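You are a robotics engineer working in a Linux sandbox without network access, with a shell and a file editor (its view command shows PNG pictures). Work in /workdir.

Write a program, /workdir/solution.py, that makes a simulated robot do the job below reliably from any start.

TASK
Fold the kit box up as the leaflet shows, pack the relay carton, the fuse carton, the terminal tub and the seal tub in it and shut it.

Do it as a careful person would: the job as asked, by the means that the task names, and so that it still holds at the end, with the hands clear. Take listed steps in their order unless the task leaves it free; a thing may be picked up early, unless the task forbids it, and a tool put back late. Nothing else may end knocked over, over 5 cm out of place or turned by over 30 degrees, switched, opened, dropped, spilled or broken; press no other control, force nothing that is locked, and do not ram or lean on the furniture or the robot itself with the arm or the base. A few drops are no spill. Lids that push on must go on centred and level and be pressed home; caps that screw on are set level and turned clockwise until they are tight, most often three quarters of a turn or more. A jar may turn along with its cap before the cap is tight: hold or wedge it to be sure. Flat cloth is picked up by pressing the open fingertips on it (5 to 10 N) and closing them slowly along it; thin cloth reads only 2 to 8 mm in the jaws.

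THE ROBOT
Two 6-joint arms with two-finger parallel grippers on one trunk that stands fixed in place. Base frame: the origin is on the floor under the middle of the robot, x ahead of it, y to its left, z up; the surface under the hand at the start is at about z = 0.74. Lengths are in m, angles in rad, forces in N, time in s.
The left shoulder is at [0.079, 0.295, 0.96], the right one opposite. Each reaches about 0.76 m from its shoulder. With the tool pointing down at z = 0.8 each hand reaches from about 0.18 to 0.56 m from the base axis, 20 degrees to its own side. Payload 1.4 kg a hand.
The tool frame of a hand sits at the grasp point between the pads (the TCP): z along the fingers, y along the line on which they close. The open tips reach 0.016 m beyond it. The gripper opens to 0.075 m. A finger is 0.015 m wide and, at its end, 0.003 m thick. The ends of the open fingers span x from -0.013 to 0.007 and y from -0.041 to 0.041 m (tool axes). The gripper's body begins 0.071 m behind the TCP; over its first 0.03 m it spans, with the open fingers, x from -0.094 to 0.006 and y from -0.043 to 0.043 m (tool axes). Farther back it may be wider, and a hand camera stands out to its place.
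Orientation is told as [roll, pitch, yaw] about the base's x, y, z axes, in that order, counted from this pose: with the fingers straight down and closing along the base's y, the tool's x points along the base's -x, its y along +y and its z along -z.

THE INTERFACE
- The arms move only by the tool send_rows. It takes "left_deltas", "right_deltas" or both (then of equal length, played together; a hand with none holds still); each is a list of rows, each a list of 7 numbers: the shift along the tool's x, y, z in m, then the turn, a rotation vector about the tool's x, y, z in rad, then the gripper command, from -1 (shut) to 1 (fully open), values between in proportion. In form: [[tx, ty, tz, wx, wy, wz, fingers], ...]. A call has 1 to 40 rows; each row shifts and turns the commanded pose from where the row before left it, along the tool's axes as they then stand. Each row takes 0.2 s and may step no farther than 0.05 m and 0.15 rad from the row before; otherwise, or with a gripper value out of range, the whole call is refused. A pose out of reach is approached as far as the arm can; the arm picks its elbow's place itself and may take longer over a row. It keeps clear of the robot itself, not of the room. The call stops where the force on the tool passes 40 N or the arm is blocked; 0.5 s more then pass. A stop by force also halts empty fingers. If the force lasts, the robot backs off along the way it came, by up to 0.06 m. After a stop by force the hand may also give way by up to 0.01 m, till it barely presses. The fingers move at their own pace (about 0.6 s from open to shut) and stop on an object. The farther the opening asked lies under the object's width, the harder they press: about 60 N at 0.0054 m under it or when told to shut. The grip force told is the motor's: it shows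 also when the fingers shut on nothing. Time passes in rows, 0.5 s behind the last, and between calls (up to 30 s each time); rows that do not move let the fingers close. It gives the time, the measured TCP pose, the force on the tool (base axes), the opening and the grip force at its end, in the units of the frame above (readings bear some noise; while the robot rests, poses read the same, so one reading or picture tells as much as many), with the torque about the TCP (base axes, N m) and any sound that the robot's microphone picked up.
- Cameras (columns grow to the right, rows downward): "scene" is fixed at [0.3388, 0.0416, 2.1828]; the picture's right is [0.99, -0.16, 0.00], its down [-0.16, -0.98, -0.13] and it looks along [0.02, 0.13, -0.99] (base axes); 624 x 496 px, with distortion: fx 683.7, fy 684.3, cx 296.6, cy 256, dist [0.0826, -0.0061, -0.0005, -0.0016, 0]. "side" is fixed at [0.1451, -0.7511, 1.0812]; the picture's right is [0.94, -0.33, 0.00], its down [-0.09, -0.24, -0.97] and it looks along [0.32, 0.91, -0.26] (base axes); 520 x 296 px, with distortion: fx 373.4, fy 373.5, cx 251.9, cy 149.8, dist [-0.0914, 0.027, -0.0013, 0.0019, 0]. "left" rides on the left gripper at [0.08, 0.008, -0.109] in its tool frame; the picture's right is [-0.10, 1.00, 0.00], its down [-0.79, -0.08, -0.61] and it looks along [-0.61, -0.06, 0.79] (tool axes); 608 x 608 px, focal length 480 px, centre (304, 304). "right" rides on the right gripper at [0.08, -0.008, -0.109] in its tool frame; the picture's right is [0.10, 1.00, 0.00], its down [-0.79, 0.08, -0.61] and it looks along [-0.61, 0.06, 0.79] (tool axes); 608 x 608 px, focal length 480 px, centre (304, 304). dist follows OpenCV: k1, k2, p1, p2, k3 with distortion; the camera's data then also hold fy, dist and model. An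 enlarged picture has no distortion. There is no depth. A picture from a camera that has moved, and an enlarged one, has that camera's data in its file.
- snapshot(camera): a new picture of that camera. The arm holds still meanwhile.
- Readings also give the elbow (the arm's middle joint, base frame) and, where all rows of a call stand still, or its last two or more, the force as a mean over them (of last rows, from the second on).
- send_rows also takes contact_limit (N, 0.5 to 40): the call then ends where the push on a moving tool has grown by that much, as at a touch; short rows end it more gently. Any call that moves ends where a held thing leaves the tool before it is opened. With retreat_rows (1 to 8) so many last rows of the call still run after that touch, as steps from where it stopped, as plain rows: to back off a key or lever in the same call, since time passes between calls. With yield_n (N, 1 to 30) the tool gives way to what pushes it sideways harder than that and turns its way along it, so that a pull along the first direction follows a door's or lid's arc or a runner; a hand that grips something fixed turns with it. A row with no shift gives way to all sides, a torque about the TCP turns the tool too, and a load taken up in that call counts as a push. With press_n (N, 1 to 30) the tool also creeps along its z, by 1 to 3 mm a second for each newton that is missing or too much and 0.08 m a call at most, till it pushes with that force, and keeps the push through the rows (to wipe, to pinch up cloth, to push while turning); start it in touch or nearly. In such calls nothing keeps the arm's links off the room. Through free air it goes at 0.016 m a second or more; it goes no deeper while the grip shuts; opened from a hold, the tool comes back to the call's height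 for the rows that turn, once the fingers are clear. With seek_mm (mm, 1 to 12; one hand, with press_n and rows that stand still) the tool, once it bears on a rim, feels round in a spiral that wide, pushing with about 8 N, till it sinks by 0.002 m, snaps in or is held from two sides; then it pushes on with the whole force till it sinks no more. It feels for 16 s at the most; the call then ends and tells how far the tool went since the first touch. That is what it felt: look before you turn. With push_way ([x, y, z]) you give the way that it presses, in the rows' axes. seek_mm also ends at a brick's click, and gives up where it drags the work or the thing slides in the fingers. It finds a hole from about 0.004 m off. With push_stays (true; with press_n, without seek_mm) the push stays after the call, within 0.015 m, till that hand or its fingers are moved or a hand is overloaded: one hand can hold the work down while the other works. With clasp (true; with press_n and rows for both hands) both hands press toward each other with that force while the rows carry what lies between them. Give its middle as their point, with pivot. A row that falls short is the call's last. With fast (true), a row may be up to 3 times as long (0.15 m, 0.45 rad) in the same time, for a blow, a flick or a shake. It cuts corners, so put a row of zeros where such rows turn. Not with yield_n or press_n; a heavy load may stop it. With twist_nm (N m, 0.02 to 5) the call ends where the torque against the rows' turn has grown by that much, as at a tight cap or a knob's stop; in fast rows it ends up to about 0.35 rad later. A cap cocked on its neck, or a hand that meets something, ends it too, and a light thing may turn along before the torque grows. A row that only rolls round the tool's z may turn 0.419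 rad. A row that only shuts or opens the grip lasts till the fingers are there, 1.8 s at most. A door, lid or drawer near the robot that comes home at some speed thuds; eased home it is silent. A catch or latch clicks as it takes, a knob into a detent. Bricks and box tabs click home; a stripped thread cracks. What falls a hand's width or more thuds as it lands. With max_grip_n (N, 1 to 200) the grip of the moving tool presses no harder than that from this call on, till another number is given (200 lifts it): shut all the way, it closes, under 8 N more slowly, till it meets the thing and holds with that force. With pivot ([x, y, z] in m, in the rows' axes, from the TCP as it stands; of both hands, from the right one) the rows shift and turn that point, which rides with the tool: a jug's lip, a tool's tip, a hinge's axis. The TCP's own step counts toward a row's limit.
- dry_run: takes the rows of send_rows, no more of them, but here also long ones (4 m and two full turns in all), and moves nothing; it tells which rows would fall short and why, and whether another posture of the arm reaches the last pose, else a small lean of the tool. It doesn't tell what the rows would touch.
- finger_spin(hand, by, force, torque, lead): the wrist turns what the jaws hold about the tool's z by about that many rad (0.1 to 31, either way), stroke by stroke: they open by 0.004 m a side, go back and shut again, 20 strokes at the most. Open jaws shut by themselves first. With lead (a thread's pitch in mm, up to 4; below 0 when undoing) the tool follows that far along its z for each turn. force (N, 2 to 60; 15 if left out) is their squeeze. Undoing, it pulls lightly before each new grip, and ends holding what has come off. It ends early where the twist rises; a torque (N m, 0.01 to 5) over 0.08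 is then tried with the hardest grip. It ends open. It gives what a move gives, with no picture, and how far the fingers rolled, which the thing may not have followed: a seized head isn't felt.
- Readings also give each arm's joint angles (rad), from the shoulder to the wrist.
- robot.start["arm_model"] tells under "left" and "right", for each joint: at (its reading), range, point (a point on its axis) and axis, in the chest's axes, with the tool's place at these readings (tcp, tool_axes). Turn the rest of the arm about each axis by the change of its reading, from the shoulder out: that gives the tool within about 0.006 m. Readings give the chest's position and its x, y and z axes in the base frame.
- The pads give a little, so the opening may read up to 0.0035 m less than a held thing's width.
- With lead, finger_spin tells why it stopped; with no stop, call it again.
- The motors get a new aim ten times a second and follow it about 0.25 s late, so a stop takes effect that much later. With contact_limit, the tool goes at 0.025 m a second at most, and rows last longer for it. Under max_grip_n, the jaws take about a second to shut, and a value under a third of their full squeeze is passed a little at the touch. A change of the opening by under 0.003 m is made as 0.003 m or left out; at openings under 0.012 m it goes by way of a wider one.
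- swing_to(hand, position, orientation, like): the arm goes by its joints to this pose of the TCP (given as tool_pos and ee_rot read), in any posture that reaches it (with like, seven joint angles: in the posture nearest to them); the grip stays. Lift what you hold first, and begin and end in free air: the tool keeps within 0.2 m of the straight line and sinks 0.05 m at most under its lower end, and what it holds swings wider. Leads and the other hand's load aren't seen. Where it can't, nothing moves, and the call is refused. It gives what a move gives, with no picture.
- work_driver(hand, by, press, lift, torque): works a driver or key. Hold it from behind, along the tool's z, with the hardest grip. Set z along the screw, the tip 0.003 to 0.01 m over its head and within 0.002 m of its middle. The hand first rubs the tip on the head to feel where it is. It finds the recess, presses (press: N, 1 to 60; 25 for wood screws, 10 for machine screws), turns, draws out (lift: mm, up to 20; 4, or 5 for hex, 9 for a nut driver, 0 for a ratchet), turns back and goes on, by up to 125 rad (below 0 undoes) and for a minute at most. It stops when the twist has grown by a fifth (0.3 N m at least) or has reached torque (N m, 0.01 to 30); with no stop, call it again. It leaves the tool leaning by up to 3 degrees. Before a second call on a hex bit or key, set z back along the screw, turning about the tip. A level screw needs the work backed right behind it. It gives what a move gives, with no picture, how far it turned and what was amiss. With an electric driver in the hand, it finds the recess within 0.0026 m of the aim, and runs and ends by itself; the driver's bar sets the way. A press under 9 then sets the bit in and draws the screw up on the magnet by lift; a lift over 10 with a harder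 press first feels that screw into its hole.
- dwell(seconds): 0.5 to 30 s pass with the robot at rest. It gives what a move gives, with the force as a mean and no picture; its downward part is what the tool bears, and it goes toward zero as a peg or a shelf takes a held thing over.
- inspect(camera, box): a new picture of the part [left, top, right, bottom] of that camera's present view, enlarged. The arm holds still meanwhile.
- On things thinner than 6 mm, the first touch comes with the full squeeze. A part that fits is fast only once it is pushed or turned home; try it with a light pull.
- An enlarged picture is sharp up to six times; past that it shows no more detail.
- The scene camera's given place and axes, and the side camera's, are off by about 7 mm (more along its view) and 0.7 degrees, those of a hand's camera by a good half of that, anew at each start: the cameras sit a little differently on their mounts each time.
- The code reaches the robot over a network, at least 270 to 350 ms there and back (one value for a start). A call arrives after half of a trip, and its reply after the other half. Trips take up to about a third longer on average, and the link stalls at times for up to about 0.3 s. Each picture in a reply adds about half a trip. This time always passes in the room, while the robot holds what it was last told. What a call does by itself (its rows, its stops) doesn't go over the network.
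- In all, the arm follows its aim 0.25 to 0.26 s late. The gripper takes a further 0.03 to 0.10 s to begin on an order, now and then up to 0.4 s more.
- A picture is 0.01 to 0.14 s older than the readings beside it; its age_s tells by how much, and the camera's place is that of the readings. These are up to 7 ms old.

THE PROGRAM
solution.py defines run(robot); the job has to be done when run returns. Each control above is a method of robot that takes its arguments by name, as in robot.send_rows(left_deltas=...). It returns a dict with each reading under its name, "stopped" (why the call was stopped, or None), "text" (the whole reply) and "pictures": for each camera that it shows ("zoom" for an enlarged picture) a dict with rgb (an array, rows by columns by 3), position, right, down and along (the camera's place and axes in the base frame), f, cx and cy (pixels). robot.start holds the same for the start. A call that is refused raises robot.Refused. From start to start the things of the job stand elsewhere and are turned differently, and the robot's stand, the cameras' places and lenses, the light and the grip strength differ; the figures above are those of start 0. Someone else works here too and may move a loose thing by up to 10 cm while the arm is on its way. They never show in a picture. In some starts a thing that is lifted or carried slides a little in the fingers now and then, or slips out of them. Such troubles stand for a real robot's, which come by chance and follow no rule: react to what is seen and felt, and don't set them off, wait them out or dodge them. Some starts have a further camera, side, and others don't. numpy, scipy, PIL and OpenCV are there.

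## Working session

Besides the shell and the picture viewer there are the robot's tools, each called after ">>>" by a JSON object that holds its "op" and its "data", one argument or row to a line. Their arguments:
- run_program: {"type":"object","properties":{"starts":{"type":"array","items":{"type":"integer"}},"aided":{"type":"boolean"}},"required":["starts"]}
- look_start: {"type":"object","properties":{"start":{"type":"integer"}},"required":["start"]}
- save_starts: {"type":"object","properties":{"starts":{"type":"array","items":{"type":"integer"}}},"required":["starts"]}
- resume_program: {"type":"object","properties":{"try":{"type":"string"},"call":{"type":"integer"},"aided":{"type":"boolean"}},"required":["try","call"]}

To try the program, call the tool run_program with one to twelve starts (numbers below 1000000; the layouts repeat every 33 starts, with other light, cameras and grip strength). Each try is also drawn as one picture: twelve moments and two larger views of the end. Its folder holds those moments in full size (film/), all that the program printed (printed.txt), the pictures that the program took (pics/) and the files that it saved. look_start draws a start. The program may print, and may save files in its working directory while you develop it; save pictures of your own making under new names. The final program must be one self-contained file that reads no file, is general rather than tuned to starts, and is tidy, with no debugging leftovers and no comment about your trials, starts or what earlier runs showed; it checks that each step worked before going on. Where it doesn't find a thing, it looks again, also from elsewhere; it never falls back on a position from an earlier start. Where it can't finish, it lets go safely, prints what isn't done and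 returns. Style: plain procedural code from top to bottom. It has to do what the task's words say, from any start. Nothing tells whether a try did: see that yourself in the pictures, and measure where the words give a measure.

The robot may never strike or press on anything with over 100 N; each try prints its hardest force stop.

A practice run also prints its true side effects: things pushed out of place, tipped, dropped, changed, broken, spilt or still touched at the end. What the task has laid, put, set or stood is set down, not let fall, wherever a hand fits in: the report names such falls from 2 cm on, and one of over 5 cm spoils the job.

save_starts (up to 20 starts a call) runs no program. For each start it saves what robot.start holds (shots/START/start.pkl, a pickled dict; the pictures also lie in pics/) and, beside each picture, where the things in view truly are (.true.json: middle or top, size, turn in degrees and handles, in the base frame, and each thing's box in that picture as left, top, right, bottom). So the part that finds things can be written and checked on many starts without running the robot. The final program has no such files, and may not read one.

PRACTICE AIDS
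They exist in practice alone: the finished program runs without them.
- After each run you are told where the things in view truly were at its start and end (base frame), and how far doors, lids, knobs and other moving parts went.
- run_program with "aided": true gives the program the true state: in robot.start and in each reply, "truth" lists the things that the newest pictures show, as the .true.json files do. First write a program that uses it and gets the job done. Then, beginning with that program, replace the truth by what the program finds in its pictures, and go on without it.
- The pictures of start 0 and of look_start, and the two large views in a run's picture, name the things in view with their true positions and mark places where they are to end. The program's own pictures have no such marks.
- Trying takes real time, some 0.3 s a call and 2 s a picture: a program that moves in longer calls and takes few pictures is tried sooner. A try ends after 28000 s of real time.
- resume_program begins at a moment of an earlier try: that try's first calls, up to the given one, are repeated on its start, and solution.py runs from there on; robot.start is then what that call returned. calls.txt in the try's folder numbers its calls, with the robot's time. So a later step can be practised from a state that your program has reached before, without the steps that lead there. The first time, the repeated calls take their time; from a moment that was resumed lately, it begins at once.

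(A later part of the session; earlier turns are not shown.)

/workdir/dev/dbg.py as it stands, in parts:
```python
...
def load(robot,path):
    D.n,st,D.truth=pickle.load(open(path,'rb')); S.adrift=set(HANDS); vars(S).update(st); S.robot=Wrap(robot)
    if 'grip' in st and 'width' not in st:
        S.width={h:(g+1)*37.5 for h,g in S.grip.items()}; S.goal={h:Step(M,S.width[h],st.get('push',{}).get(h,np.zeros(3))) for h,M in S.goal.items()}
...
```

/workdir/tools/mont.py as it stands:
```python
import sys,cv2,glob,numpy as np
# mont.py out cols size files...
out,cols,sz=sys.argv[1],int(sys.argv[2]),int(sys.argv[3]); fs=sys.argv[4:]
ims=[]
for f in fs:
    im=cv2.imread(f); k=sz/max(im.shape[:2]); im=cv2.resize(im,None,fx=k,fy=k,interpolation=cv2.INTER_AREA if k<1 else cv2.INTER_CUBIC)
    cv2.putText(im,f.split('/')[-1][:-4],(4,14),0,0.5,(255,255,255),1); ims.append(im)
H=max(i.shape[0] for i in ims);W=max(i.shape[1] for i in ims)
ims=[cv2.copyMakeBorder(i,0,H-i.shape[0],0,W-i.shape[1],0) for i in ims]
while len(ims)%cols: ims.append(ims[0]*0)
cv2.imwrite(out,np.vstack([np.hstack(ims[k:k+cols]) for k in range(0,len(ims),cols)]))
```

```bash
cd /workdir; sed -n '/^def hues/,/^def gripper_parts/p; /^def sample/,/^def absorb_fingertips/p' dev/core.py; ls runs/088_start59/ov
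```

```text
def hues(camera, picture):
    """Smoothed picture, its log red/green and blue/green with the colour cast taken out, and its brightness."""
    image = cv2.GaussianBlur(picture['rgb'].astype(np.float32), (0, 0), 0.8)
    red, blue = (np.log((image[..., k] + 4) / (image[..., 1] + 4)) for k in (0, 2))
    bench = (red < -0.13) & (red > -0.42) & (abs(blue + 0.17) < 0.2) & (image[..., 1] > 55)
    if bench.mean() > 0.08:
        S.cast[camera] = np.median(red[bench]) + 0.25, np.median(blue[bench]) + 0.18, np.median(image[..., 1][bench])
    cast = S.cast.get(camera, (0, 0, 100))
    return image, red - cast[0], blue - cast[1], image[..., 1] / cast[2]


def gripper_parts(width):
def sample(image, points):
    return map_coordinates(image, [points[..., 1], points[..., 0]], order=1, mode='nearest')


def card_mask(red, blue, light):
    return (red > 0.06) & (red < 0.5) & (blue < -0.15) & (blue > -0.75) & (light > 0.25)


def bench_mask(red, blue, light):
    return (abs(red + 0.25) < 0.14) & (abs(blue + 0.18) < 0.16) & (light > 0.5)


def on_box(picture, C, mask):
    """Those patches of a mask that the box overlaps, as it is estimated."""
    _, labels = cv2.connectedComponents(mask.astype(np.uint8))
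    X = rim_in_room(panel_frames(box_pose(), S.x[FOLDS]))
    u = project(picture, C, X[(X - C[:3, 3]) @ C[:3, 2] > 0.02]).round().astype(int)
    u = u[((u >= 0) & (u < mask.shape[::-1])).all(1)]
    return mask & np.isin(labels, labels[u[:, 1], u[:, 0]])


def card_edges(camera, picture, C):
    """Points, to a fraction of a pixel, where card meets bench, and the normals that point off the card."""
    image, red, blue, light = hues(camera, picture)
    card = on_box(picture, C, card_mask(red, blue, light))
    warm = (cv2.GaussianBlur(red, (0, 0), 0.7) > 0).astype(np.uint8)
    ys, xs = np.nonzero(warm - cv2.erode(warm, np.array([[0, 1, 0], [1, 1, 1], [0, 1, 0]], np.uint8)))
    smooth = cv2.GaussianBlur(np.clip(red, -0.25, 0.25), (0, 0), 1.3)
    n = -unit(np.stack([cv2.Sobel(smooth, -1, 1, 0)[ys, xs], cv2.Sobel(smooth, -1, 0, 1)[ys, xs]], 1))
    u = np.stack([xs, ys], 1) + 0.5 * n
    dull = (red < -0.08) & (np.hypot(red + 0.25, blue + 0.18) < 0.3)
    keep = ((sample(card * 1.0, u - 3 * n) > 0.5) & (sample(dull * 1.0, u + 3 * n) > 0.5) & (sample(dull * 1.0, u + 6 * n) > 0.5)
            & ~hands_mask(camera, picture, C)[ys, xs] & (u > 4).all(1) & (u < np.array(red.shape[::-1]) - 5).all(1))
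    u, n = u[keep][::2], n[keep][::2]
    steps = np.arange(-3, 3.1, 0.5)
    profile = sample(image[..., 0] - image[..., 1] * np.exp(S.cast.get(camera, (0,))[0] - 0.25),
                     u[:, None] + steps[None, :, None] * n[:, None])
    share = ((profile - profile[:, -1:]) / np.maximum(profile[:, :1] - profile[:, -1:], 1)).clip(0, 1)
    return u + (0.5 * share.sum(1) - 3.25)[:, None] * n, n


def outline_in_view(picture, C, F):
    """The box's silhouette: points in the room, their panels, their pixels and their normals in the picture."""
    eye, R, X = C[:3, 3], F[RIM_PANEL, :3, :3], rim_in_room(F)
    N, Z = np.einsum('nij,nj->ni', R, RIM_NORMAL), R[:, :, 2]
    view = eye - X
    X = X - Z * (CARD / 2 * np.sign((view * Z).sum(1) * (view * N).sum(1)))[:, None]
    along = np.cross(Z, N)
    out = unit(np.cross(along, view))
    out *= np.sign((out * N).sum(1))[:, None]
    u = project(picture, C, X)
    size = np.array(picture['rgb'].shape[1::-1])
    k = np.nonzero((u > -80).all(1) & (u < size + 80).all(1) & (-view @ C[:3, 2] > 0.03))[0]
    k = k[np.isinf(first_hit(F, eye, X[k] + 0.0005 * out[k]))]
    n = unit(project(picture, C, X[k] + MM * along[k]) - u[k])[:, ::-1] * [1, -1]
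    n *= np.sign(((project(picture, C, X[k] + MM * out[k]) - u[k]) * n).sum(1))[:, None]
    return X[k], RIM_PANEL[k], u[k], n


def edge_rows(picture, C, F, X, panel, n, J_camera):
    """How far each edge point moves along its normal with each estimated figure."""
    g = np.stack([((project(picture, C, X + 1e-5 * e) - project(picture, C, X)) * n).sum(1) / 1e-5 for e in np.eye(3)], 1)
    H = -np.c_[g, np.cross(X - C[:3, 3], g)] @ J_camera
    H[:, BOX] = np.c_[g, np.cross(X - F[0, :3, 3], g)]
    for i in range(1, len(NAMES)):
        arm = X - apply(F[i], CREASE_AT[i])
        H[:, 5 + i] = CARRIED_BY[panel, i] * (np.cross(arm, g) @ (F[i, :3, :3] @ CREASE_AXIS[i]))
    return H


def match_view(camera, picture, edges, x, reaches):
    """Pull the estimate onto the edges of one picture. Gives it, its covariance and the share of edges explained."""
    points, normals = edges
    prior = np.linalg.inv(S.P + 1e-14 * np.eye(len(x)))
    J_camera = camera_jacobian(camera, picture, x)
    info, good = prior, np.zeros(len(points))
    for reach in reaches:
        C, F = camera_pose(camera, picture, x), panel_frames(box_pose(x), x[FOLDS])
        X, panel, u, n = outline_in_view(picture, C, F)
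        if len(X) < 5 or len(points) < 5:
            return x, S.P, 0.0
        pixel = picture['f'] * MM / ((X - C[:3, 3]) @ C[:3, 2])
        bend = 2 * max(reach, 3) * np.median(pixel)
        far, k = cKDTree(np.c_[u, bend * n]).query(np.c_[points, bend * normals])
        miss = ((points - u[k]) * n[k]).sum(1)
        scale = np.maximum(reach * pixel[k], 1.0)
        near = far < 2.5 * scale + 1.5 * pixel[k] + 0.2 * bend
        H = edge_rows(picture, C, F, X, panel, n, J_camera)[k]
        noise = (0.4 ** 2 + (0.25 * pixel[k]) ** 2 + (0.15 * scale) ** 2) * (4 + 4 * pixel[k])
        step = np.zeros(len(x))
        for _ in range(3):
            good = near / (1 + ((miss - H @ step) / scale) ** 2) ** 2
            info = prior + (H.T * (good / noise)) @ H
            step = np.linalg.solve(info, (H.T * (good / noise)) @ miss + prior @ (S.x - x))
        x = x + step
    P = np.linalg.inv(info)
    return x, (P + P.T) / 2, good.mean()


def absorb(camera, picture, wary=1):
    """Update the estimate from a picture's edges; the less sure it is, the farther and the more often they are sought."""
    C, F = camera_pose(camera, picture, S.x), panel_frames(box_pose(), S.x[FOLDS])
    edges = card_edges(camera, picture, C)
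    X, panel, _, n = outline_in_view(picture, C, F)
    if len(X) < 20 or len(edges[0]) < 40:
        return False
    H = edge_rows(picture, C, F, X, panel, n, camera_jacobian(camera, picture, S.x))
    doubts = np.sqrt(((H @ S.P) * H).sum(1)) * ((X - C[:3, 3]) @ C[:3, 2]) / picture['f'] / MM
    reach = np.clip(2.5 * np.percentile(doubts, 70), 5, 20) * wary
    reaches = list(np.geomspace(reach, 1.0, int(3.5 * np.log(reach)))) + [0.8, 0.8]
    best = match_view(camera, picture, edges, S.x, reaches)
    for _ in range(int(reach / 3)):
        if best[2] < 0.72:
            guess = S.rng.multivariate_normal(S.x, S.P, check_valid='ignore')
            best = max(best, match_view(camera, picture, edges, guess, reaches), key=lambda match: match[2])
    S.last_fit = best[2], len(edges[0]), reach  #dev
    if best[2] > 0.4:
        S.x, S.P = best[:2]
    return best[2] > 0.4


def take(camera):
    reply = S.robot.snapshot(camera=camera)
    note(reply)
    return reply['pictures'][camera]


def take_close(centre, radius):
    """An enlarged picture from the scene camera of the place about a point."""
    whole = S.scene
    C = camera_pose('scene', whole, S.x)
    u = project(whole, C, np.asarray(centre, float))
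    half = radius * whole['f'] / np.linalg.norm(centre - C[:3, 3])
    size = np.array(whole['rgb'].shape[1::-1])
    half = np.minimum(half * size / size.min(), size / 2)
    u = np.clip(u, half, size - half)
    reply = S.robot.inspect(camera='scene', box=[int(v) for v in np.r_[u - half, u + half]])
    note(reply)
    return reply['pictures']['zoom']


CELL = 0.003
PLAN = np.stack([*np.meshgrid(np.arange(-80, 360) * CELL, np.arange(-220, 220) * CELL), np.full((440, 440), TABLE)], -1)


def plan_view(camera, picture, image):
    """An image that goes with a picture, laid out on the bench's plan: rows run along y and columns along x."""
    u = project(picture, camera_pose(camera, picture, S.x), PLAN).clip(-9, 9999).astype(np.float32)
    return cv2.remap(image.astype(np.float32), u, None, cv2.INTER_LINEAR)


def free_spots(camera, picture):
    """Points of the bench about which the picture shows it bare."""
    bench = (plan_view(camera, picture, bench_mask(*hues(camera, picture)[1:])) > 0.5).astype(np.uint8)
    room = cv2.distanceTransform(cv2.medianBlur(bench, 3), cv2.DIST_L2, 5) * CELL
    return PLAN[::6, ::6][room[::6, ::6] > 0.036]


def survey(picture):
    """Find the bench's front edge and the foot of the leaflet's stand."""
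    _, red, blue, light = hues('scene', picture)
    X = PLAN

    def plan(mask):
        return (plan_view('scene', picture, mask) > 0.5).astype(np.uint8)
    share = plan(bench_mask(red, blue, light) & (light > 0.65))[20:-20].mean(0)
    rise = np.convolve(np.minimum(share, 0.6 * share.max()), [1] * 13 + [-1] * 13, 'same') * (abs(X[0, :, 0] - 0.23) < 0.22)
    S.edge = X[0, rise.argmax(), 0] - CELL / 2
    pale = plan((abs(red - 0.05) < 0.14) & (blue > -0.25) & (light > 1.0)) * ((X[..., 0] > 0.38) & (abs(X[..., 1]) < 0.45))
    pale = cv2.morphologyEx(cv2.morphologyEx(pale, cv2.MORPH_CLOSE, np.ones((3, 3))), cv2.MORPH_OPEN, np.ones((3, 3)))
    count, labels, stats, _ = cv2.connectedComponentsWithStats(pale)
    if count > 1 and stats[1:, cv2.CC_STAT_AREA].max() > 700:
        board = X[labels == 1 + stats[1:, cv2.CC_STAT_AREA].argmax()]
        turns = np.arange(-40, 41) * DEG
        depths = [board @ rz(turn)[:, 0] for turn in turns]
        R = rz(turns[np.argmax([(depth < depth.min() + 0.012).sum() for depth in depths])])
        behind, along = (board @ R)[:, :2].T
        S.stand = frame(R, R @ [behind.min(), along[behind < behind.min() + 0.035].min(), TABLE])


def stand_gaps(points):
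    """How far points are from the leaflet's stand, whose board leans back from its foot."""
    behind, along, up = apply(inv(S.stand), points).T
    return np.hypot(np.maximum(-along, 0), np.maximum(0.45 * up - 0.89 * behind, 0))


def evidence(camera, picture):
    """Lines of sight past the box: the eye, their ends, whether they show card or bench, and the area (mm2) of each."""
    C = camera_pose(camera, picture, S.x)
    _, red, blue, light = hues(camera, picture)
    pixel = picture['f'] * MM / np.linalg.norm(S.x[:3] - C[:3, 3])
    stride, free = int(3 * pixel) + 1, ~hands_mask(camera, picture, C)
    card, bench = (cv2.erode((mask & free).astype(np.uint8), np.ones((int(5 * pixel) | 1,) * 2))[::stride, ::stride] > 0
                   for mask in (on_box(picture, C, card_mask(red - 0.06, blue + 0.1, light)), bench_mask(red, blue, light)))
    v, u = np.nonzero(card | bench)
    rays = np.c_[(np.c_[u, v] * stride + 0.5 - [picture['cx'], picture['cy']]) / picture['f'], np.ones(len(u))] @ C[:3, :3].T
    ends = C[:3, 3] + rays * (TABLE - C[2, 3]) / np.minimum(rays[:, 2:], -0.01)
    near = (np.linalg.norm(ends - S.x[:3], axis=1) < 0.45) & (stand_gaps(ends) > 0.01) & (ends[:, 0] > S.edge - 0.1)
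    return C[:3, 3], ends[near], card[v, u][near], (stride / pixel) ** 2


def contradiction(x, eye, ends, card, area):
    """The area (mm2) that shows card where an estimate has bench, or bench where it has card."""
    F, aside = panel_frames(box_pose(x), x[FOLDS]), rz(x[5]) @ [0.0012, 0.0012, 0]
    one, other = (np.isfinite(first_hit(F, eye, ends + d)) != card for d in (aside, -aside))
    return area * (one & other).sum()


def guess_folds(names, sights):
    """Try each of these folds at all angles, and expect it where the picture contradicts it least."""
    for name in names * min(len(names), 2):
        costs = {}
        for degrees in (fold(name), *range(0, 121, 8)):
            x = S.x.copy()
            x[5 + NAMES.index(name)] = degrees * DEG
            costs[degrees] = contradiction(x, *sights) + 2 * abs(degrees - fold(name))
        expect(name, min(costs, key=costs.get), 6)


def look(camera, *doubtful):
    """Update the estimate from a new picture, if it can be made to agree with that. Gives whether it can."""
    picture = take_close(apply(box_pose(), [0, 0.05, 0]), 0.24) if camera == 'scene' else take(camera)
    x, P = S.x.copy(), S.P.copy()
    for wary in (1, 2):
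        if absorb(camera, picture, wary) and contradiction(S.x, *evidence(camera, picture)) < 150 * wary:
            return True
        S.x, S.P = x.copy(), P.copy()
        if wary == 1:
            guess_folds(doubtful, evidence(camera, picture))
            S.P[FOLDS, FOLDS] += np.diag(np.where(abs(S.x[FOLDS]) > 5 * DEG, 3 * DEG, 0) ** 2)
            box_may_have_moved(0.005, 0.04)
            if camera in ARM:
                S.P[ARM[camera], ARM[camera]][WANDER, WANDER] += np.eye(6) * 0.006 ** 2
    return False


def look_before(hand):
    """Look at the box with a hand's camera before that hand touches it."""
    if not look(hand):
        raise Lost('the box is not as expected')


def search_box(turn):
    """Search the whole bench for the box as it is folded, turned by up to so many degrees from where it was."""
    half, picture = 95, take('scene')
    _, red, blue, light = hues('scene', picture)
    votes = plan_view('scene', picture, card_mask(red, blue, light) * 1.0 - ((red < -0.12) & (light > 0.4)))
    votes[stand_gaps(PLAN.reshape(-1, 3)).reshape(votes.shape) == 0] = 0
    eye, best = np.array(picture['position']), (-np.inf,)
    for yaw in S.x[5] + np.arange(-turn, turn, 3) * DEG:
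        shape = np.zeros((2 * half + 1,) * 2, np.float32)
        for F, outline in zip(panel_frames(frame(rz(yaw), S.x[:3]), S.x[FOLDS]), OUTLINES):
            points = apply(F, np.c_[outline, np.zeros(len(outline))]) - eye
            shadow = eye + points * (TABLE - eye[2]) / points[:, 2:] - S.x[:3]
            cv2.fillPoly(shape, [(shadow[:, :2] / CELL + half).round().astype(np.int32)], 1)
        shape = 2 * shape - cv2.dilate(shape, np.ones((11, 11)))
        _, score, _, where = cv2.minMaxLoc(cv2.matchTemplate(votes, shape / abs(shape).sum(), cv2.TM_CCORR))
        best = max(best, (score, *PLAN[where[1] + half, where[0] + half, :2], wrap(yaw)))
    for i, value, doubt in zip((0, 1, 5), best[1:], (0.02, 0.02, 0.1)):
        S.P[i, :] = S.P[:, i] = 0
        S.x[i], S.P[i, i] = value, doubt ** 2


def absorb_fingertips(hand, picture):
005.jpg
005.pkl
007.jpg
007.pkl
009.jpg
009.pkl
011.jpg
011.pkl
```

```bash
cd /workdir; python tools/mont.py /tmp/m.png 3 520 runs/088_start59/ov/005.jpg runs/088_start87/ov/341.jpg runs/088_start87/ov/359.jpg; sed -n '/BEGIN raising the front/,/BEGIN raising the lid/p' runs/088_start87/log.txt | sed -E 's/ (r|l)(fe|be|side|wing)=[0-9]+(\/[0-9?]+)?//g; s/ (front|top|inner)=[0-9]+(\/[0-9?]+)?//g' | cut -c1-200 | grep -E "look|TEXT|STOP|travel L" | tail -14
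```

```text
[276] look right True fit 0.92 n327 r5 c0 [ 0.8 -0.2 -1.5] box [ 435.2 -128.2] -96.0 (448 -132 742 y-96 t0)
[292] look left True fit 0.56 n200 r9 c0 [0.3 0.4 0.5] box [ 435.1 -128.2] -95.9 (448 -138 741 y-95 t0)
[294] travel L[-172.6   -1.3   86.8] e[-2.6 -1.3  1.8] F[-3 -7 -1] w0 | (448 -138 741 y-95 t0)
[297] look scene True fit 0.85 n488 r17 c0 box [ 435.2 -133.6] -95.3 (448 -138 742 y-95 t0)
[299] look right True fit 0.88 n313 r5 c0 [ 0.3  0.3 -0.2] box [ 435.2 -133.5] -95.3 (448 -138 742 y-95 t0)
[302] look left True fit 0.76 n287 r5 c0 [ 1.   0.4 -0.1] box [ 435.2 -133.6] -95.3 (448 -138 741 y-95 t0)
[310] STOPPED stopped in row 3 (left hand): the held thing left the tool; the commanded pose is now the measured one
[312] STOPPED stopped in row 2 (left hand): the held thing left the tool; the commanded pose is now the measured one
[329] TEXT ['heard: click, click']
[334] travel L[-171.6    2.8   85.6] e[-1.6  2.8  0.6] F[ 0 -2  0] w0 | (448 -137 742 y-95 t0)
[339] look scene True fit 0.79 n426 r17 c0 box [ 435.9 -133.9] -95.3 (448 -137 742 y-95 t0)
```

View /tmp/m.png

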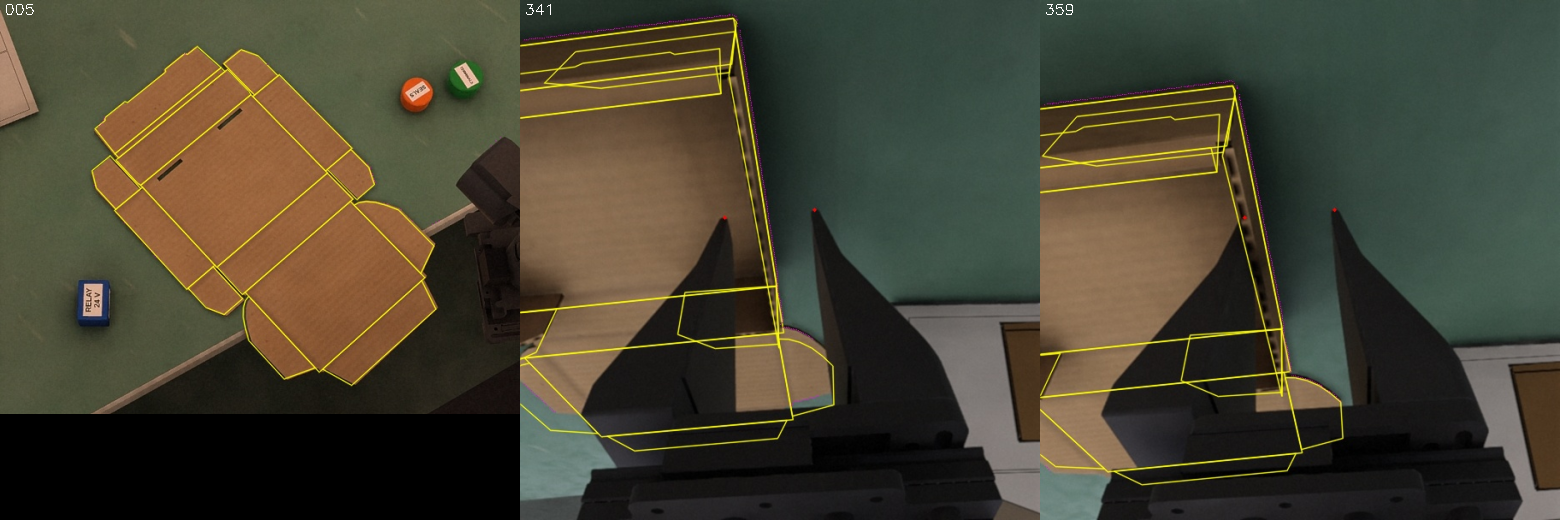

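```bash
cd /workdir; sed -n '/^def on_wall/,/^def raise_lid/p' dev/steps.py; python - <<'E'
import pickle,numpy as np
np.set_printoptions(precision=2,suppress=True,linewidth=200)
f=open('runs/088_start87/lag.pkl','rb')
try:
    while True:
        k,aim,q,r=pickle.load(f)
        if k in (302,310,340,342,343,344,358,360,378,396,398): print(k,q['left'],np.array(r['left_joint angles']),r['left_wrist_force'])
except EOFError: pass
E
sed -n 96,135p dev/core.py; ls shots | wc -l
```

```text
def on_wall(hand, z, width):
    return step(hand, (87, 5, z), stance2(-90, 0, 8), width)


def take_wall(hand):
    travel(hand, on_wall(hand, 85, 30), on_wall(hand, 55, 30))
    look_before(hand)
    follow({hand: [on_wall(hand, 22, 30)]}, 0.08)
    set_grip(hand, 0)


def slip_under(hand, beside, under):
    follow({hand: [beside._replace(pose=shifted(beside.pose, UP * height)) for height in (0.08, 0.014)]}, 0.12)
    follow({hand: [beside, under]}, 0.04)


BESIDE_ROLL = stance2(-45, 33, -6)


def raise_front():
    """Tilt the tray by a back ear, lay the flat front panels on a finger of the other hand, and bend them up with that."""
    def on_ear(z, width, tilt=0):
        there, pivot = step('right', (-52, 63.5, z), stance2(0, 28, 0), width), box_place() @ frame(p=(0.0865, 0.0665, 0))
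        return there._replace(pose=pivot @ frame(ry(tilt * DEG) @ rx(-0.2 * tilt * DEG)) @ inv(pivot) @ there.pose)

    def under(front=0, out=0, push=0):
        R, width = rx(-0.4 * front * DEG) @ attitude(*stance2(-90, 63, 2)), np.interp(front, (0, 50), (42, 70))
        point, _ = on_blank('inner', (60 + out, -151, -1.5 - np.interp(front, (0, 75), (11, 27))), front=front, top=0, inner=0)
        point[2] = max(point[2], 5)
        return posed('left', point + np.sign(R[2, 1]) * R[:, 1] * width / 2, R, width, push * np.array([-0.3, sin(front), cos(front)]))
    travel('right', on_ear(85, 30), on_ear(58, 30))
    look_before('right')
    follow({'right': [on_ear(18, 30)]}, 0.08)
    set_grip('right', 0)
    follow({'right': [on_ear(20, 0, 9)]}, 0.05)
    slip_under('left', under(out=48), under())
    settle(['left'], 0.003, 2)
    follow({'right': [on_ear(18, 0, 4)]}, 0.05)
    set_grip('right', 26)
    follow({'right': [on_ear(62, 26, 4)]})
    hold_floor('right', 16, 8, 22, BESIDE_ROLL, False)
    follow({'left': [under(a, 0, f) for a, f in ((12, 4), (25, 4.5), (40, 3.5), (55, 3), (75, 3))]}, 0.05)
    wait(5)
    follow({'left': [under(55), under(35), under(26), under(26, 56)]}, 0.06)
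    expect('front', 33, 10)
    follow({'left': [step('left', (110, -140, 70), stance2(-10, 25, 10), 30)]})
    look('left', 'front')


def roll_point(front, top, inner, bite, lean):
    """Where a fingertip bears on the outside of the inner wall near its edge, and the slope of that contact."""
    angles = np.cumsum([front, top, inner])
    slope = min(lean, 90 - angles[2])
    y = -66.5 - cos(angles) @ [43, 6.9, 39.8] - 1.5 * sin(angles[2]) + bite * sin(slope)
    z = 1.5 + sin(angles) @ [43, 6.9, 39.8] - 1.5 * cos(angles[2]) - bite * cos(slope)
    return y, z, slope


ROLL = [  # front, top, inner, lean, opening, push
    (28, 7, 6, 25, 0, 4), (42, 7, 6, 25, 0, 3), (58, 6, 5, 22, 0, 2.5), (75, 6, 5, 18, 14, 2.5), (90, 8, 7, 12, 24, 3),
    (92, 18, 14, 8, 32, 7), (92, 32, 12, 6, 36, 6), (92, 48, 10, 6, 42, 5), (92, 68, 9, 10, 46, 5), (91, 85, 12, 14, 46, 8)]
FOLD_DOWN = [  # height of the outer fingertip, opening, lean, downward push
    (35, 39, 14, 6), (28, 39, 8, 8), (24, 37, 3, 6), (20, 31, 0, 4), (17, 24, 0, 2), (17, 18, 0, 0)]


def roll_front(hand):
    """Push the front wall upright and on over its top, till the inner wall lies level over the tray."""
    def P(front, top, inner, lean, width=0, push=0, off=0, x=29):
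        y, z, slope = roll_point(*np.maximum([front, top, inner], [fold('front'), fold('top'), fold('inner')]), 13, lean - 10)
        return step(hand, (x, y - 3 * max(cos(slope), 0) - off, max(z, 3)), stance2(0, 30 - 0.5 * lean, lean), width, 90,
                    (0, push * cos(slope), push * sin(slope)))
    beside = P(0, 0, 0, 20, off=22, x=150)
    follow({hand: [beside._replace(pose=shifted(beside.pose, UP * 0.03)), P(0, 0, 0, 22, off=22, x=90), P(0, 0, 0, 25, off=18)]})
    look_before(hand)
    if fold('front') < 15:
        raise Lost('the front wall lies flat')
    follow({hand: [P(0, 0, 0, 25)] + [P(*row) for row in ROLL[:6] if row[0] > fold('front')]}, 0.04)
    if not work(hand, P(*ROLL[6]), [0, 1, 0], (0, 2, 4, 6), 10):
        return False
    follow({hand: [P(*row) for row in ROLL[7:]]}, 0.04)
    return work(hand, P(*ROLL[-1]), -UP, (0, 2, 4, 6), 6) and reached(hand)[1] > -72


def on_front(hand, z, width, lean=0, down=0, back=0, y=-68):
    """The outer finger on the outside of the front wall."""
    return step(hand, (30, y, z), stance2(0, 30 - 0.5 * max(lean, 0), lean), width, -90, (0, back, -down))


def straddle_front(hand):
    """Stand a front wall that is curled already upright with the outer finger, the inner one over the inner wall."""
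    def P(front, off=0, up=0, push=0):
        point, _ = on_blank('front', (30, -100, -1.5), front=front)
        return on_front(hand, point[2] + up, 48, 28, back=push, y=point[1] - off)
    follow({hand: [P(fold('front'), 20, 60), P(fold('front'), 20)]})
    follow({hand: [P(front, push=2.5) for front in np.linspace(fold('front'), 90, 4)]}, 0.04)
    return True


def fold_down(hand):
    """Press the inner wall down into the tray with the inner finger, while the outer one backs the front wall."""
    return all(work(hand, on_front(hand, z, width, lean, down, 3), -UP, range(0, 17, 2), 5) for z, width, lean, down in FOLD_DOWN)


def lock_front(hand):
    """Squeeze the inner wall to the front wall, then ease the grip while the other hand presses the tabs home."""
    def about(z, back, width=0):
        return step(hand, (30, -60 - (z > 20) * 3, z), stance2(0, 30, back), width)

    def on_top(z, push=0):
        return step(other, (52, -62, z), stance2(-80, 36, 0), force=(0, 0, -push))
    other = OTHER[hand]
    for k in range(3):
        set_grip(hand, 0, max_grip_n=200)
        for back in (3, 6, 9, 12):
            follow({hand: [about(17, back)]}, 0.03, 0.2, rest=2)
            if S.now[hand + '_gripper_width'] < 0.0115:
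                break
        if S.now[hand + '_gripper_width'] < 0.006:
            break
        follow({hand: [about(17, 0)]}, 0.03, 0.2)
        if k == 0:
            follow({other: [step(other, (x, 14, z), BESIDE_ROLL) for x, z in ((33, 3), (56, 60))] + [on_top(62), on_top(56)]}, 0.1)
            settle([other], 0.0015, 2)
        for squeeze in (16, 10, 6):
            follow({other: [on_top(47), on_top(47, 6)]}, 0.03)
            follow({hand: [about(17, 0)]}, rest=4, max_grip_n=squeeze)
            follow({other: [on_top(46, 20)]}, rest=5)
            if 'click' in S.heard:
                break
        follow({other: [on_top(47), on_top(57)]})
        if 'click' in S.heard:
            break
        set_grip(hand, 20)
    if S.width[other] == 0 and reached(other)[2] > 30:
        follow({other: [step(other, (90, -62, 85), stance2(-80, 36, 0))]})
    return 'click' in S.heard


def fold_front(hand='left'):
    S.heard = ''
    hold_floor(OTHER[hand], 33, 14, 20, BESIDE_ROLL)
    folds = {'front': 45}
    if (straddle_front if fold('top') + fold('inner') > 85 else roll_front)(hand):
        folds = {'front': 52, 'top': 54, 'inner': max(fold('inner'), 4)}
        if fold_down(hand):
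            folds = {'front': 90, 'top': 84, 'inner': 95} if lock_front(hand) else {'front': 52, 'top': 52, 'inner': 56}
    M, width, _ = present(hand)
    follow({hand: [Step(M, width), Step(M, max(width, 36)), Step(shifted(M, rz(S.x[5]) @ [0, -0.015, 0.05]), max(width, 36))]},
           0.06, max_grip_n=200)
    for name, degrees in folds.items():
        expect(name, degrees, 2 if 'click' in S.heard else 6)
    for name in ('rside', 'lside', 'rfe', 'lfe') * ('click' in S.heard):
        expect(name, 90, 1.5)


def raise_lid(place):
310 [-0.83  0.87 -0.19 -1.15  0.38  0.74] [ 0.83  0.87  0.    1.38  0.42  1.19 -0.74] [0.6, -0.6, 1.9]
340 [-0.73  1.35 -1.26 -0.28 -0.08 -0.65] [0.73 1.35 0.   0.3  1.29 1.65 0.65] [-1.4, 1.9, -0.3]
342 [-0.73  1.39 -1.26 -0.36 -0.08 -0.65] [0.73 1.39 0.   0.31 1.22 1.66 0.65] [-4.2, 3.7, 0.8]
343 [-0.73  1.33 -1.2  -0.42 -0.08 -0.65] [0.73 1.32 0.   0.39 1.14 1.66 0.65] [-15.9, 14.4, 5.4]
344 [-0.73  1.34 -1.13 -0.4  -0.08 -0.65] [0.73 1.34 0.   0.44 1.17 1.65 0.65] [1.1, -1.9, 0.1]
358 [-0.73  1.29 -1.2  -0.34 -0.08 -0.65] [0.73 1.29 0.   0.37 1.23 1.65 0.65] [-4.9, 5.2, 1.0]
360 [-0.73  1.34 -1.14 -0.29 -0.08 -0.65] [0.73 1.34 0.   0.43 1.28 1.65 0.65] [5.7, -6.0, -1.0]
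378 [-0.73  1.33 -1.3  -0.29 -0.09 -0.63] [0.73 1.32 0.   0.31 1.26 1.66 0.62] [-3.0, 4.3, 2.6]
396 [-0.72  1.36 -1.29 -0.27 -0.08 -0.62] [0.72 1.36 0.   0.28 1.3  1.65 0.62] [-1.8, 1.6, 1.5]
398 [-0.72  1.29 -1.07 -0.46 -0.08 -0.62] [0.72 1.29 0.   0.5  1.11 1.65 0.62] [-0.4, 0.2, -0.7]

# ---------------------------------------------------------------- the arms
# Joint angles count from "upper arm upright, forearm level, tool down", alike for both arms.

DOWN = np.diag([-1.0, 1, -1])
SHOULDER = {'left': np.array([0.06, 0.3, 0.96]), 'right': np.array([0.06, -0.3, 0.96])}
Q_LOW = np.array([-2.0, -1.535, -1.535, -3.106, -1.535, -2.059])
Q_HIGH = np.array([2.0, 2.059, 1.483, -0.035, 1.535, 2.059])
UPPER, FORE = 0.264, np.hypot(0.245, 0.06)
WRIST_TO_TCP = np.array([-0.044, 0, -0.1663])
FRICTION_LAG = np.array([0.004, 0.013, 0.008, 0.005, 0.008, 0.006])
STIFFNESS = np.array([72.0, 75, 70, 8.7, 9, 9])
PLAY = 0.003
TIP = frame(p=(0.001, 0, 0.016))


def links(hand, q):
    """Tool pose, and a point and the axis of each joint."""
    R1 = rz(q[0])
    p2 = SHOULDER[hand] + R1 @ [0.02, 0, 0]
    p3 = p2 + R1 @ ry(q[1]) @ [0, 0, UPPER]
    p4 = p3 + R1 @ ry(q[1] + q[2]) @ [0.245, 0, 0.06]
    R4 = R1 @ ry(q[1] + q[2] + q[3])
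    wrist = p4 + R4 @ [0, 0, -0.074]
    R6 = R4 @ rx(-q[4]) @ rz(-q[5])
    points = np.array([SHOULDER[hand], p2, p3, p4, wrist, wrist])
    axes = np.array([R1[:, 2], R1[:, 1], R1[:, 1], R1[:, 1], -R4[:, 0], -R6[:, 2]])
    return frame(R6 @ DOWN, wrist + R6 @ WRIST_TO_TCP), points, axes


def fk(hand, q):
    return links(hand, q)[0]


def ik(hand, M):
    R6 = M[:3, :3] @ DOWN
    w = M[:3, 3] - R6 @ WRIST_TO_TCP - SHOULDER[hand]
    q1 = np.arctan2(w[1], w[0])
    L = rz(-q1) @ R6
    pitch, side, roll = np.arctan2(L[0, 2], L[2, 2]), np.arcsin(np.clip(L[1, 2], -1, 1)), -np.arctan2(L[1, 0], L[1, 1])
35
```

```bash
cd /workdir; cat > tools/stretch.py <<'E'
# stretch.py prefix limit: calls that end with an arm nearly straight
import pickle,glob,re,sys,collections
for d in sorted(glob.glob('/workdir/runs/%s*'%sys.argv[1])):
    name={}
    for l in open(d+'/log.txt'):
        m=re.match(r'\[(\d+)\] ([a-z_]+) ',l)
        if m and m.group(2) not in('look','travel','settle','wait'): name[int(m.group(1))]=m.group(2)
    out=collections.OrderedDict(); f=open(d+'/lag.pkl','rb')
    try:
        while True:
            k,aim,q,r=pickle.load(f)
            for h in q:
                if q[h][2]<float(sys.argv[2]):
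                    n=next((name[j] for j in range(k,k+9) if j in name),'?'); key=h[0]+':'+n
                    out[key]=min(out.get(key,(0,0)),(round(q[h][2],2),k))
    except EOFError: pass
    print(d.split('_')[-1],' '.join('%s %.2f@%d'%(k,*v) for k,v in out.items()))
E
python tools/stretch.py 088 -1.0; python tools/stretch.py 076 -1.0; grep -h "look.* True" runs/088*/log.txt runs/076*/log.txt | grep -v scene | python -c "
import sys,re,numpy as np
v=[np.linalg.norm([float(x) for x in re.search(r'c\d+ \[(.*?)\]',l).group(1).split()]) for l in sys.stdin]
print(len(v),np.histogram(v,[0,2,4,6,8,12,16,24,99])[0])"
```

```text
start55 l:push_side -1.26@162 l:take_wall -1.33@304 l:raise_lid -1.33@306
start57 
start59 
start66 
start67 
start68 
start69 
start70 l:push_side -1.26@153 l:take_wall -1.11@278 l:raise_lid -1.05@282
start72 l:carry_blank -1.00@122
start85 
start86 
start87 l:push_side -1.05@207 l:take_wall -1.29@396 l:release -1.30@378 l:lift_hand -1.14@351 l:raise_lid -1.20@400
start52 
start53 
start54 l:push_side -1.07@189 l:turn_ear -1.04@203 l:raise_lid -1.01@364
start55 l:push_side -1.22@190 l:turn_ear -1.31@205 l:lift_hand -1.19@229 l:take_wall -1.33@336 l:raise_lid -1.33@338
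start56 
start57 l:turn_ear -1.24@203 l:lift_hand -1.24@204
start58 
start61 l:take_wall -1.11@304 l:raise_lid -1.04@308
start62 
start64 
start65 l:take_wall -1.23@297 l:raise_lid -1.33@301
start93 l:push_side -1.22@180 l:turn_ear -1.20@195 l:take_wall -1.27@308 l:raise_lid -1.30@309 l:put -1.33@448
1114 [874 161  17  13  14  22   4   9]
```

>>> {"op": "save_starts", "data": {
  "starts": [59,200,201,202,203,204,205,206,207,208,209,210,211,212,213,214,215,216,217,218]
}}

```text
shots/59: start.pkl, pics/000_scene.true.json, pics/000_right.true.json, pics/000_left.true.json, pics/000_side.true.json
shots/200: start.pkl, pics/000_scene.true.json, pics/000_right.true.json, pics/000_left.true.json, pics/000_side.true.json
shots/201: start.pkl, pics/000_scene.true.json, pics/000_right.true.json, pics/000_left.true.json, pics/000_side.true.json
shots/202: start.pkl, pics/000_scene.true.json, pics/000_right.true.json, pics/000_left.true.json, pics/000_side.true.json
shots/203: start.pkl, pics/000_scene.true.json, pics/000_right.true.json, pics/000_left.true.json, pics/000_side.true.json
shots/204: start.pkl, pics/000_scene.true.json, pics/000_right.true.json, pics/000_left.true.json, pics/000_side.true.json
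shots/205: start.pkl, pics/000_scene.true.json, pics/000_right.true.json, pics/000_left.true.json, pics/000_side.true.json
shots/206: start.pkl, pics/000_scene.true.json, pics/000_right.true.json, pics/000_left.true.json, pics/000_side.true.json
shots/207: start.pkl, pics/000_scene.true.json, pics/000_right.true.json, pics/000_left.true.json, pics/000_side.true.json
shots/208: start.pkl, pics/000_scene.true.json, pics/000_right.true.json, pics/000_left.true.json, pics/000_side.true.json
shots/209: start.pkl, pics/000_scene.true.json, pics/000_right.true.json, pics/000_left.true.json, pics/000_side.true.json
shots/210: start.pkl, pics/000_scene.true.json, pics/000_right.true.json, pics/000_left.true.json, pics/000_side.true.json
shots/211: start.pkl, pics/000_scene.true.json, pics/000_right.true.json, pics/000_left.true.json, pics/000_side.true.json
shots/212: start.pkl, pics/000_scene.true.json, pics/000_right.true.json, pics/000_left.true.json, pics/000_side.true.json
shots/213: start.pkl, pics/000_scene.true.json, pics/000_right.true.json, pics/000_left.true.json, pics/000_side.true.json
shots/214: start.pkl, pics/000_scene.true.json, pics/000_right.true.json, pics/000_left.true.json, pics/000_side.true.json
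shots/215: start.pkl, pics/000_scene.true.json, pics/000_right.true.json, pics/000_left.true.json, pics/000_side.true.json
shots/216: start.pkl, pics/000_scene.true.json, pics/000_right.true.json, pics/000_left.true.json, pics/000_side.true.json
shots/217: start.pkl, pics/000_scene.true.json, pics/000_right.true.json, pics/000_left.true.json, pics/000_side.true.json
shots/218: start.pkl, pics/000_scene.true.json, pics/000_right.true.json, pics/000_left.true.json, pics/000_side.true.json
```

```bash
cd /workdir; cat > tools/casts.py <<'E'
import sys,pickle,glob; sys.path.insert(0,'/workdir/dev')
from core import *
np.set_printoptions(precision=2,suppress=True,linewidth=200)
R={}
for d in sorted(glob.glob('/workdir/shots/*'),key=lambda d:int(d.split('/')[-1])):
    st=pickle.load(open(d+'/start.pkl','rb'))
    for cam in ('scene','left','right'):
        im=cv2.GaussianBlur(st['pictures'][cam]['rgb'].astype(np.float32),(0,0),.8)
        red,blue=(np.log((im[...,k]+4)/(im[...,1]+4)) for k in (0,2)); g=im[...,1]
        b=(red<0.02)&(red>-0.55)&(abs(blue+0.17)<0.35)&(g>45)
        c=(red>0.12)&(red<0.7)&(blue<-0.15)&(blue>-0.9)&(g>45)
        R.setdefault(cam,[]).append((int(d.split('/')[-1]),b.mean(),np.median(red[b]),np.median(blue[b]),np.median(g[b]),c.mean(),np.median(red[c]),np.median(blue[c]),np.median(g[c])))
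for cam,r in R.items():
    r=np.array(r); print(cam); print(np.nanpercentile(r[:,1:],[0,5,50,95,100],axis=0)); print(r[np.argsort(r[:,2])[[0,1,-3,-2,-1]]])
E
python tools/casts.py 2>/dev/null; grep -n "hues(" dev/*.py; sed -n 1,110p dev/items.py
```

```text
scene
[[  0.29  -0.29  -0.31  63.41   0.03   0.16  -0.42  82.57]
 [  0.32  -0.27  -0.25  76.05   0.05   0.19  -0.4   92.68]
 [  0.43  -0.24  -0.17 100.47   0.09   0.22  -0.33 107.79]
 [  0.63  -0.15  -0.11 118.95   0.13   0.27  -0.27 129.08]
 [  0.68  -0.05  -0.08 123.47   0.22   0.3   -0.23 153.31]]
[[204.     0.5   -0.29  -0.2  100.64   0.08   0.2   -0.35 101.91]
 [218.     0.54  -0.28  -0.12  87.03   0.08   0.21  -0.28  93.85]
 [ 13.     0.42  -0.15  -0.21 117.93   0.12   0.3   -0.35 130.86]
 [  4.     0.68  -0.14  -0.14  66.98   0.05   0.21  -0.34 135.16]
 [ 59.     0.29  -0.05  -0.31  91.34   0.17   0.25  -0.23  97.84]]
left
[[  0.03  -0.32  -0.38  72.81   0.     0.13  -0.57  57.92]
 [  0.3   -0.28  -0.24  76.04   0.01   0.19  -0.53  65.24]
 [  0.38  -0.24  -0.18  96.79   0.23   0.23  -0.34 102.69]
 [  0.56  -0.18  -0.12 118.73   0.29   0.34  -0.27 124.83]
 [  0.63   0.01  -0.11 138.2    0.31   0.36  -0.26 139.33]]
[[211.     0.46  -0.32  -0.12  97.59   0.26   0.13  -0.27 111.96]
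 [210.     0.45  -0.3   -0.12  90.17   0.23   0.18  -0.27 102.69]
 [ 26.     0.32  -0.17  -0.21 130.19   0.01   0.32  -0.43  96.8 ]
 [  0.     0.39  -0.14  -0.3   91.92   0.24   0.32  -0.46 101.2 ]
 [ 17.     0.03   0.01  -0.38 110.83   0.23   0.36  -0.37 118.67]]
right
[[  0.26  -0.36  -0.29  82.98   0.     0.13  -0.46  76.5 ]
 [  0.3   -0.34  -0.23  93.73   0.01   0.15  -0.41  91.52]
 [  0.41  -0.26  -0.17 107.87   0.23   0.22  -0.33 108.33]
 [  0.52  -0.2   -0.11 137.11   0.32   0.31  -0.27 134.27]
 [  0.65  -0.13  -0.1  149.33   0.37   0.47  -0.25 150.42]]
[[ 34.     0.39  -0.36  -0.14 111.27   0.29   0.13  -0.3  106.12]
 [204.     0.48  -0.35  -0.16 106.68   0.21   0.16  -0.31 114.26]
 [200.     0.3   -0.19  -0.24  99.04   0.24   0.28  -0.41  95.07]
 [ 59.     0.26  -0.18  -0.18 124.02   0.05   0.27  -0.35 119.49]
 [ 31.     0.35  -0.13  -0.29  96.22   0.23   0.35  -0.46  94.9 ]]
dev/core.py:380:def hues(camera, picture):
dev/core.py:442:    image, red, blue, light = hues(camera, picture)
dev/core.py:572:    bench = (plan_view(camera, picture, bench_mask(*hues(camera, picture)[1:])) > 0.5).astype(np.uint8)
dev/core.py:579:    _, red, blue, light = hues('scene', picture)
dev/core.py:608:    _, red, blue, light = hues(camera, picture)
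dev/core.py:664:    _, red, blue, light = hues('scene', picture)
dev/items.py:58:    _, red, blue, light = hues(camera, picture)
import core
from core import *
from steps import *

# ---------------------------------------------------------------- the things to pack

Item = collections.namedtuple('Item', 'size round hue spot')
Sighting = collections.namedtuple('Sighting', 'centre yaw size misfit')
ITEMS = {  # size (mm); hue as a range of bearings and a least distance from the bench's; place in the box (mm)
    'relay carton': Item((46, 34, 30), False, (90, 140, 0.33), (-40, 24)),
    'fuse carton': Item((55, 32, 20), False, (-90, -53, 0.6), (-38, -21)),
    'terminal tub': Item((40, 40, 26), True, (-165, -120, 0.42), (46, 22)),
    'seal tub': Item((36, 36, 22), True, (-53, -12, 0.85), (20, -21)),
}
BEARINGS = np.stack([cos(np.arange(0, 360, 10)), sin(np.arange(0, 360, 10))], 1)


def item_points(name, centre, yaw, size):
    """Points on the edges of a thing that lies with this length, width and height."""
    if ITEMS[name].round:
        points = np.array([(*b, z) for b in BEARINGS for z in (-1, 1)])
        points = points if size == ITEMS[name].size else points[:, [0, 2, 1]]
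    else:
        points = np.array([(x, y, z) for x in (-1, -0.5, 0, 0.5, 1) for y in (-1, 0, 1) for z in (-1, 1)])
    return points * size * MM / 2 @ rz(yaw).T + centre


def fit_item(name, picture, C, pixels, floor):
    """Fit a thing's outline, upright or toppled, to the hull of these pixels."""
    seen = (pixels @ BEARINGS.T).max(0) + 0.5
    middle = (pixels.max(0) + pixels.min(0)) / 2
    ray = C[:3, :3] @ np.r_[(middle - [picture['cx'], picture['cy']]) / picture['f'], 1]
    length, width, height = ITEMS[name].size
    best = Sighting(None, 0, None, np.inf)
    for size in dict.fromkeys([(length, width, height), (length, height, width), (width, height, length)]):
        z = floor + size[2] * MM / 2
        start = C[:3, 3] + ray * (z - C[2, 3]) / ray[2]
        scale = (start - C[:3, 3]) @ C[:3, 2] / picture['f'] / MM

        def miss(v):
            outline = project(picture, C, item_points(name, [v[0], v[1], z], v[2], size))
            return ((outline @ BEARINGS.T).max(0) - seen) * scale - 0.6
        for yaw in np.arange(0, 180, 45) * DEG if size[0] != size[1] else [0]:
            v = np.r_[start[:2], yaw]
            for soft in (8, 4, 2, 1, 1, 1):
                r = miss(v)
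                J = np.stack([(miss(v + d) - r) / d.sum() for d in np.diag([1e-4, 1e-4, 1e-2])], 1)
                weight = 1 / (1 + (np.maximum(r, 0) / max(soft, scale)) ** 2)
                v -= np.linalg.solve((J.T * weight) @ J + np.diag([1, 1, 50]), (J.T * weight) @ r)
            misfit = np.sqrt(np.mean(np.minimum(miss(v), 6) ** 2)) + (0 if size[2] == height else 1.2 + 0.5 * scale)
            if misfit < best.misfit:
                best = Sighting(np.r_[v[:2], z], v[2], size, misfit)
    return best


def sight_item(name, camera, picture, worst=3.0):
    """Where the picture shows a thing on the bench or in the box, or None."""
    _, red, blue, light = hues(camera, picture)
    C = camera_pose(camera, picture, S.x)
    low, high, least = ITEMS[name].hue
    bearing, strength = np.arctan2(blue + 0.18, red + 0.25) / DEG, np.hypot(blue + 0.18, red + 0.25)
    mask = ((bearing > low) & (bearing < high) & (strength > least) & (light > 0.08)).astype(np.uint8)
    pixel = picture['f'] * MM / (C[2, 3] - TABLE)
    if pixel > 1:
        mask = cv2.morphologyEx(mask, cv2.MORPH_OPEN, np.ones((3, 3)))
    ground = (bench_mask(red, blue, light) | card_mask(red, blue, light))
    count, labels = cv2.connectedComponents(cv2.dilate(mask, np.ones((int(12 * pixel) | 1,) * 2)))
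    areas = np.bincount(labels[mask > 0], minlength=count)
    best = None
    for k in np.argsort(-areas)[:5]:
        if areas[k] > 40 * pixel ** 2:
            pixels = cv2.convexHull(np.argwhere((labels == k) & (mask > 0))[:, ::-1].astype(np.int32))[:, 0]
            around = (pixels.max(0) + pixels.min(0)) / 2 + 0.9 * np.ptp(pixels, axis=0).max() * BEARINGS
            found = fit_item(name, picture, C, pixels.astype(float), TABLE + 0.001)
            if found.misfit < worst and sample(ground * 1.0, around).mean() > 0.3 and np.hypot(*found.centre[:2]) < 0.95:
                best, worst = found, found.misfit
    return best


def sightings(name):
    """Look for a thing where it was last seen, then all over the bench: from above, then with the hands' cameras."""
    def from_hand(point):
        hand = 'left' if point[1] > 0 else 'right'
        found = sight_item(name, hand, look_out(hand, np.array(point)))
        withdraw(hand)
        return found
    side = -np.sign(ITEMS[name].spot[0])
    if name in S.items:
        last = S.items[name].centre
        found = sight_item(name, 'scene', take_close(last, 0.15), 5.5)
        if found and (found.misfit < 3 or np.linalg.norm(found.centre - last) < 0.015 and packed(name)):
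            yield found
        yield from_hand(last)
    for y in (0.3, 0, -0.3):
        yield sight_item(name, 'scene', take_close((0.43, side * y, TABLE), 0.3))
    for x, y in ((0.28, 0.34), (0.42, 0.44), (0.44, 0.18), (0.28, 0.12)):
        yield from_hand((x, side * y, TABLE))
        yield from_hand((x, -side * y, TABLE))


def find_item(name):
    found = next(filter(None, sightings(name)), None)
    core.report(name, found)  #dev
    if not found:
        raise Unfinished('the %s is nowhere to be seen' % name)
    S.items[name] = found
    return found


def obstacles(but):
```

```bash
cd /workdir; python tools/mont.py /tmp/m.png 4 400 shots/59/pics/000_scene.png shots/4/pics/000_scene.png shots/13/pics/000_scene.png shots/204/pics/000_scene.png shots/59/pics/000_right.png shots/17/pics/000_left.png shots/31/pics/000_right.png shots/0/pics/000_left.png
```

```text
(no output)
```

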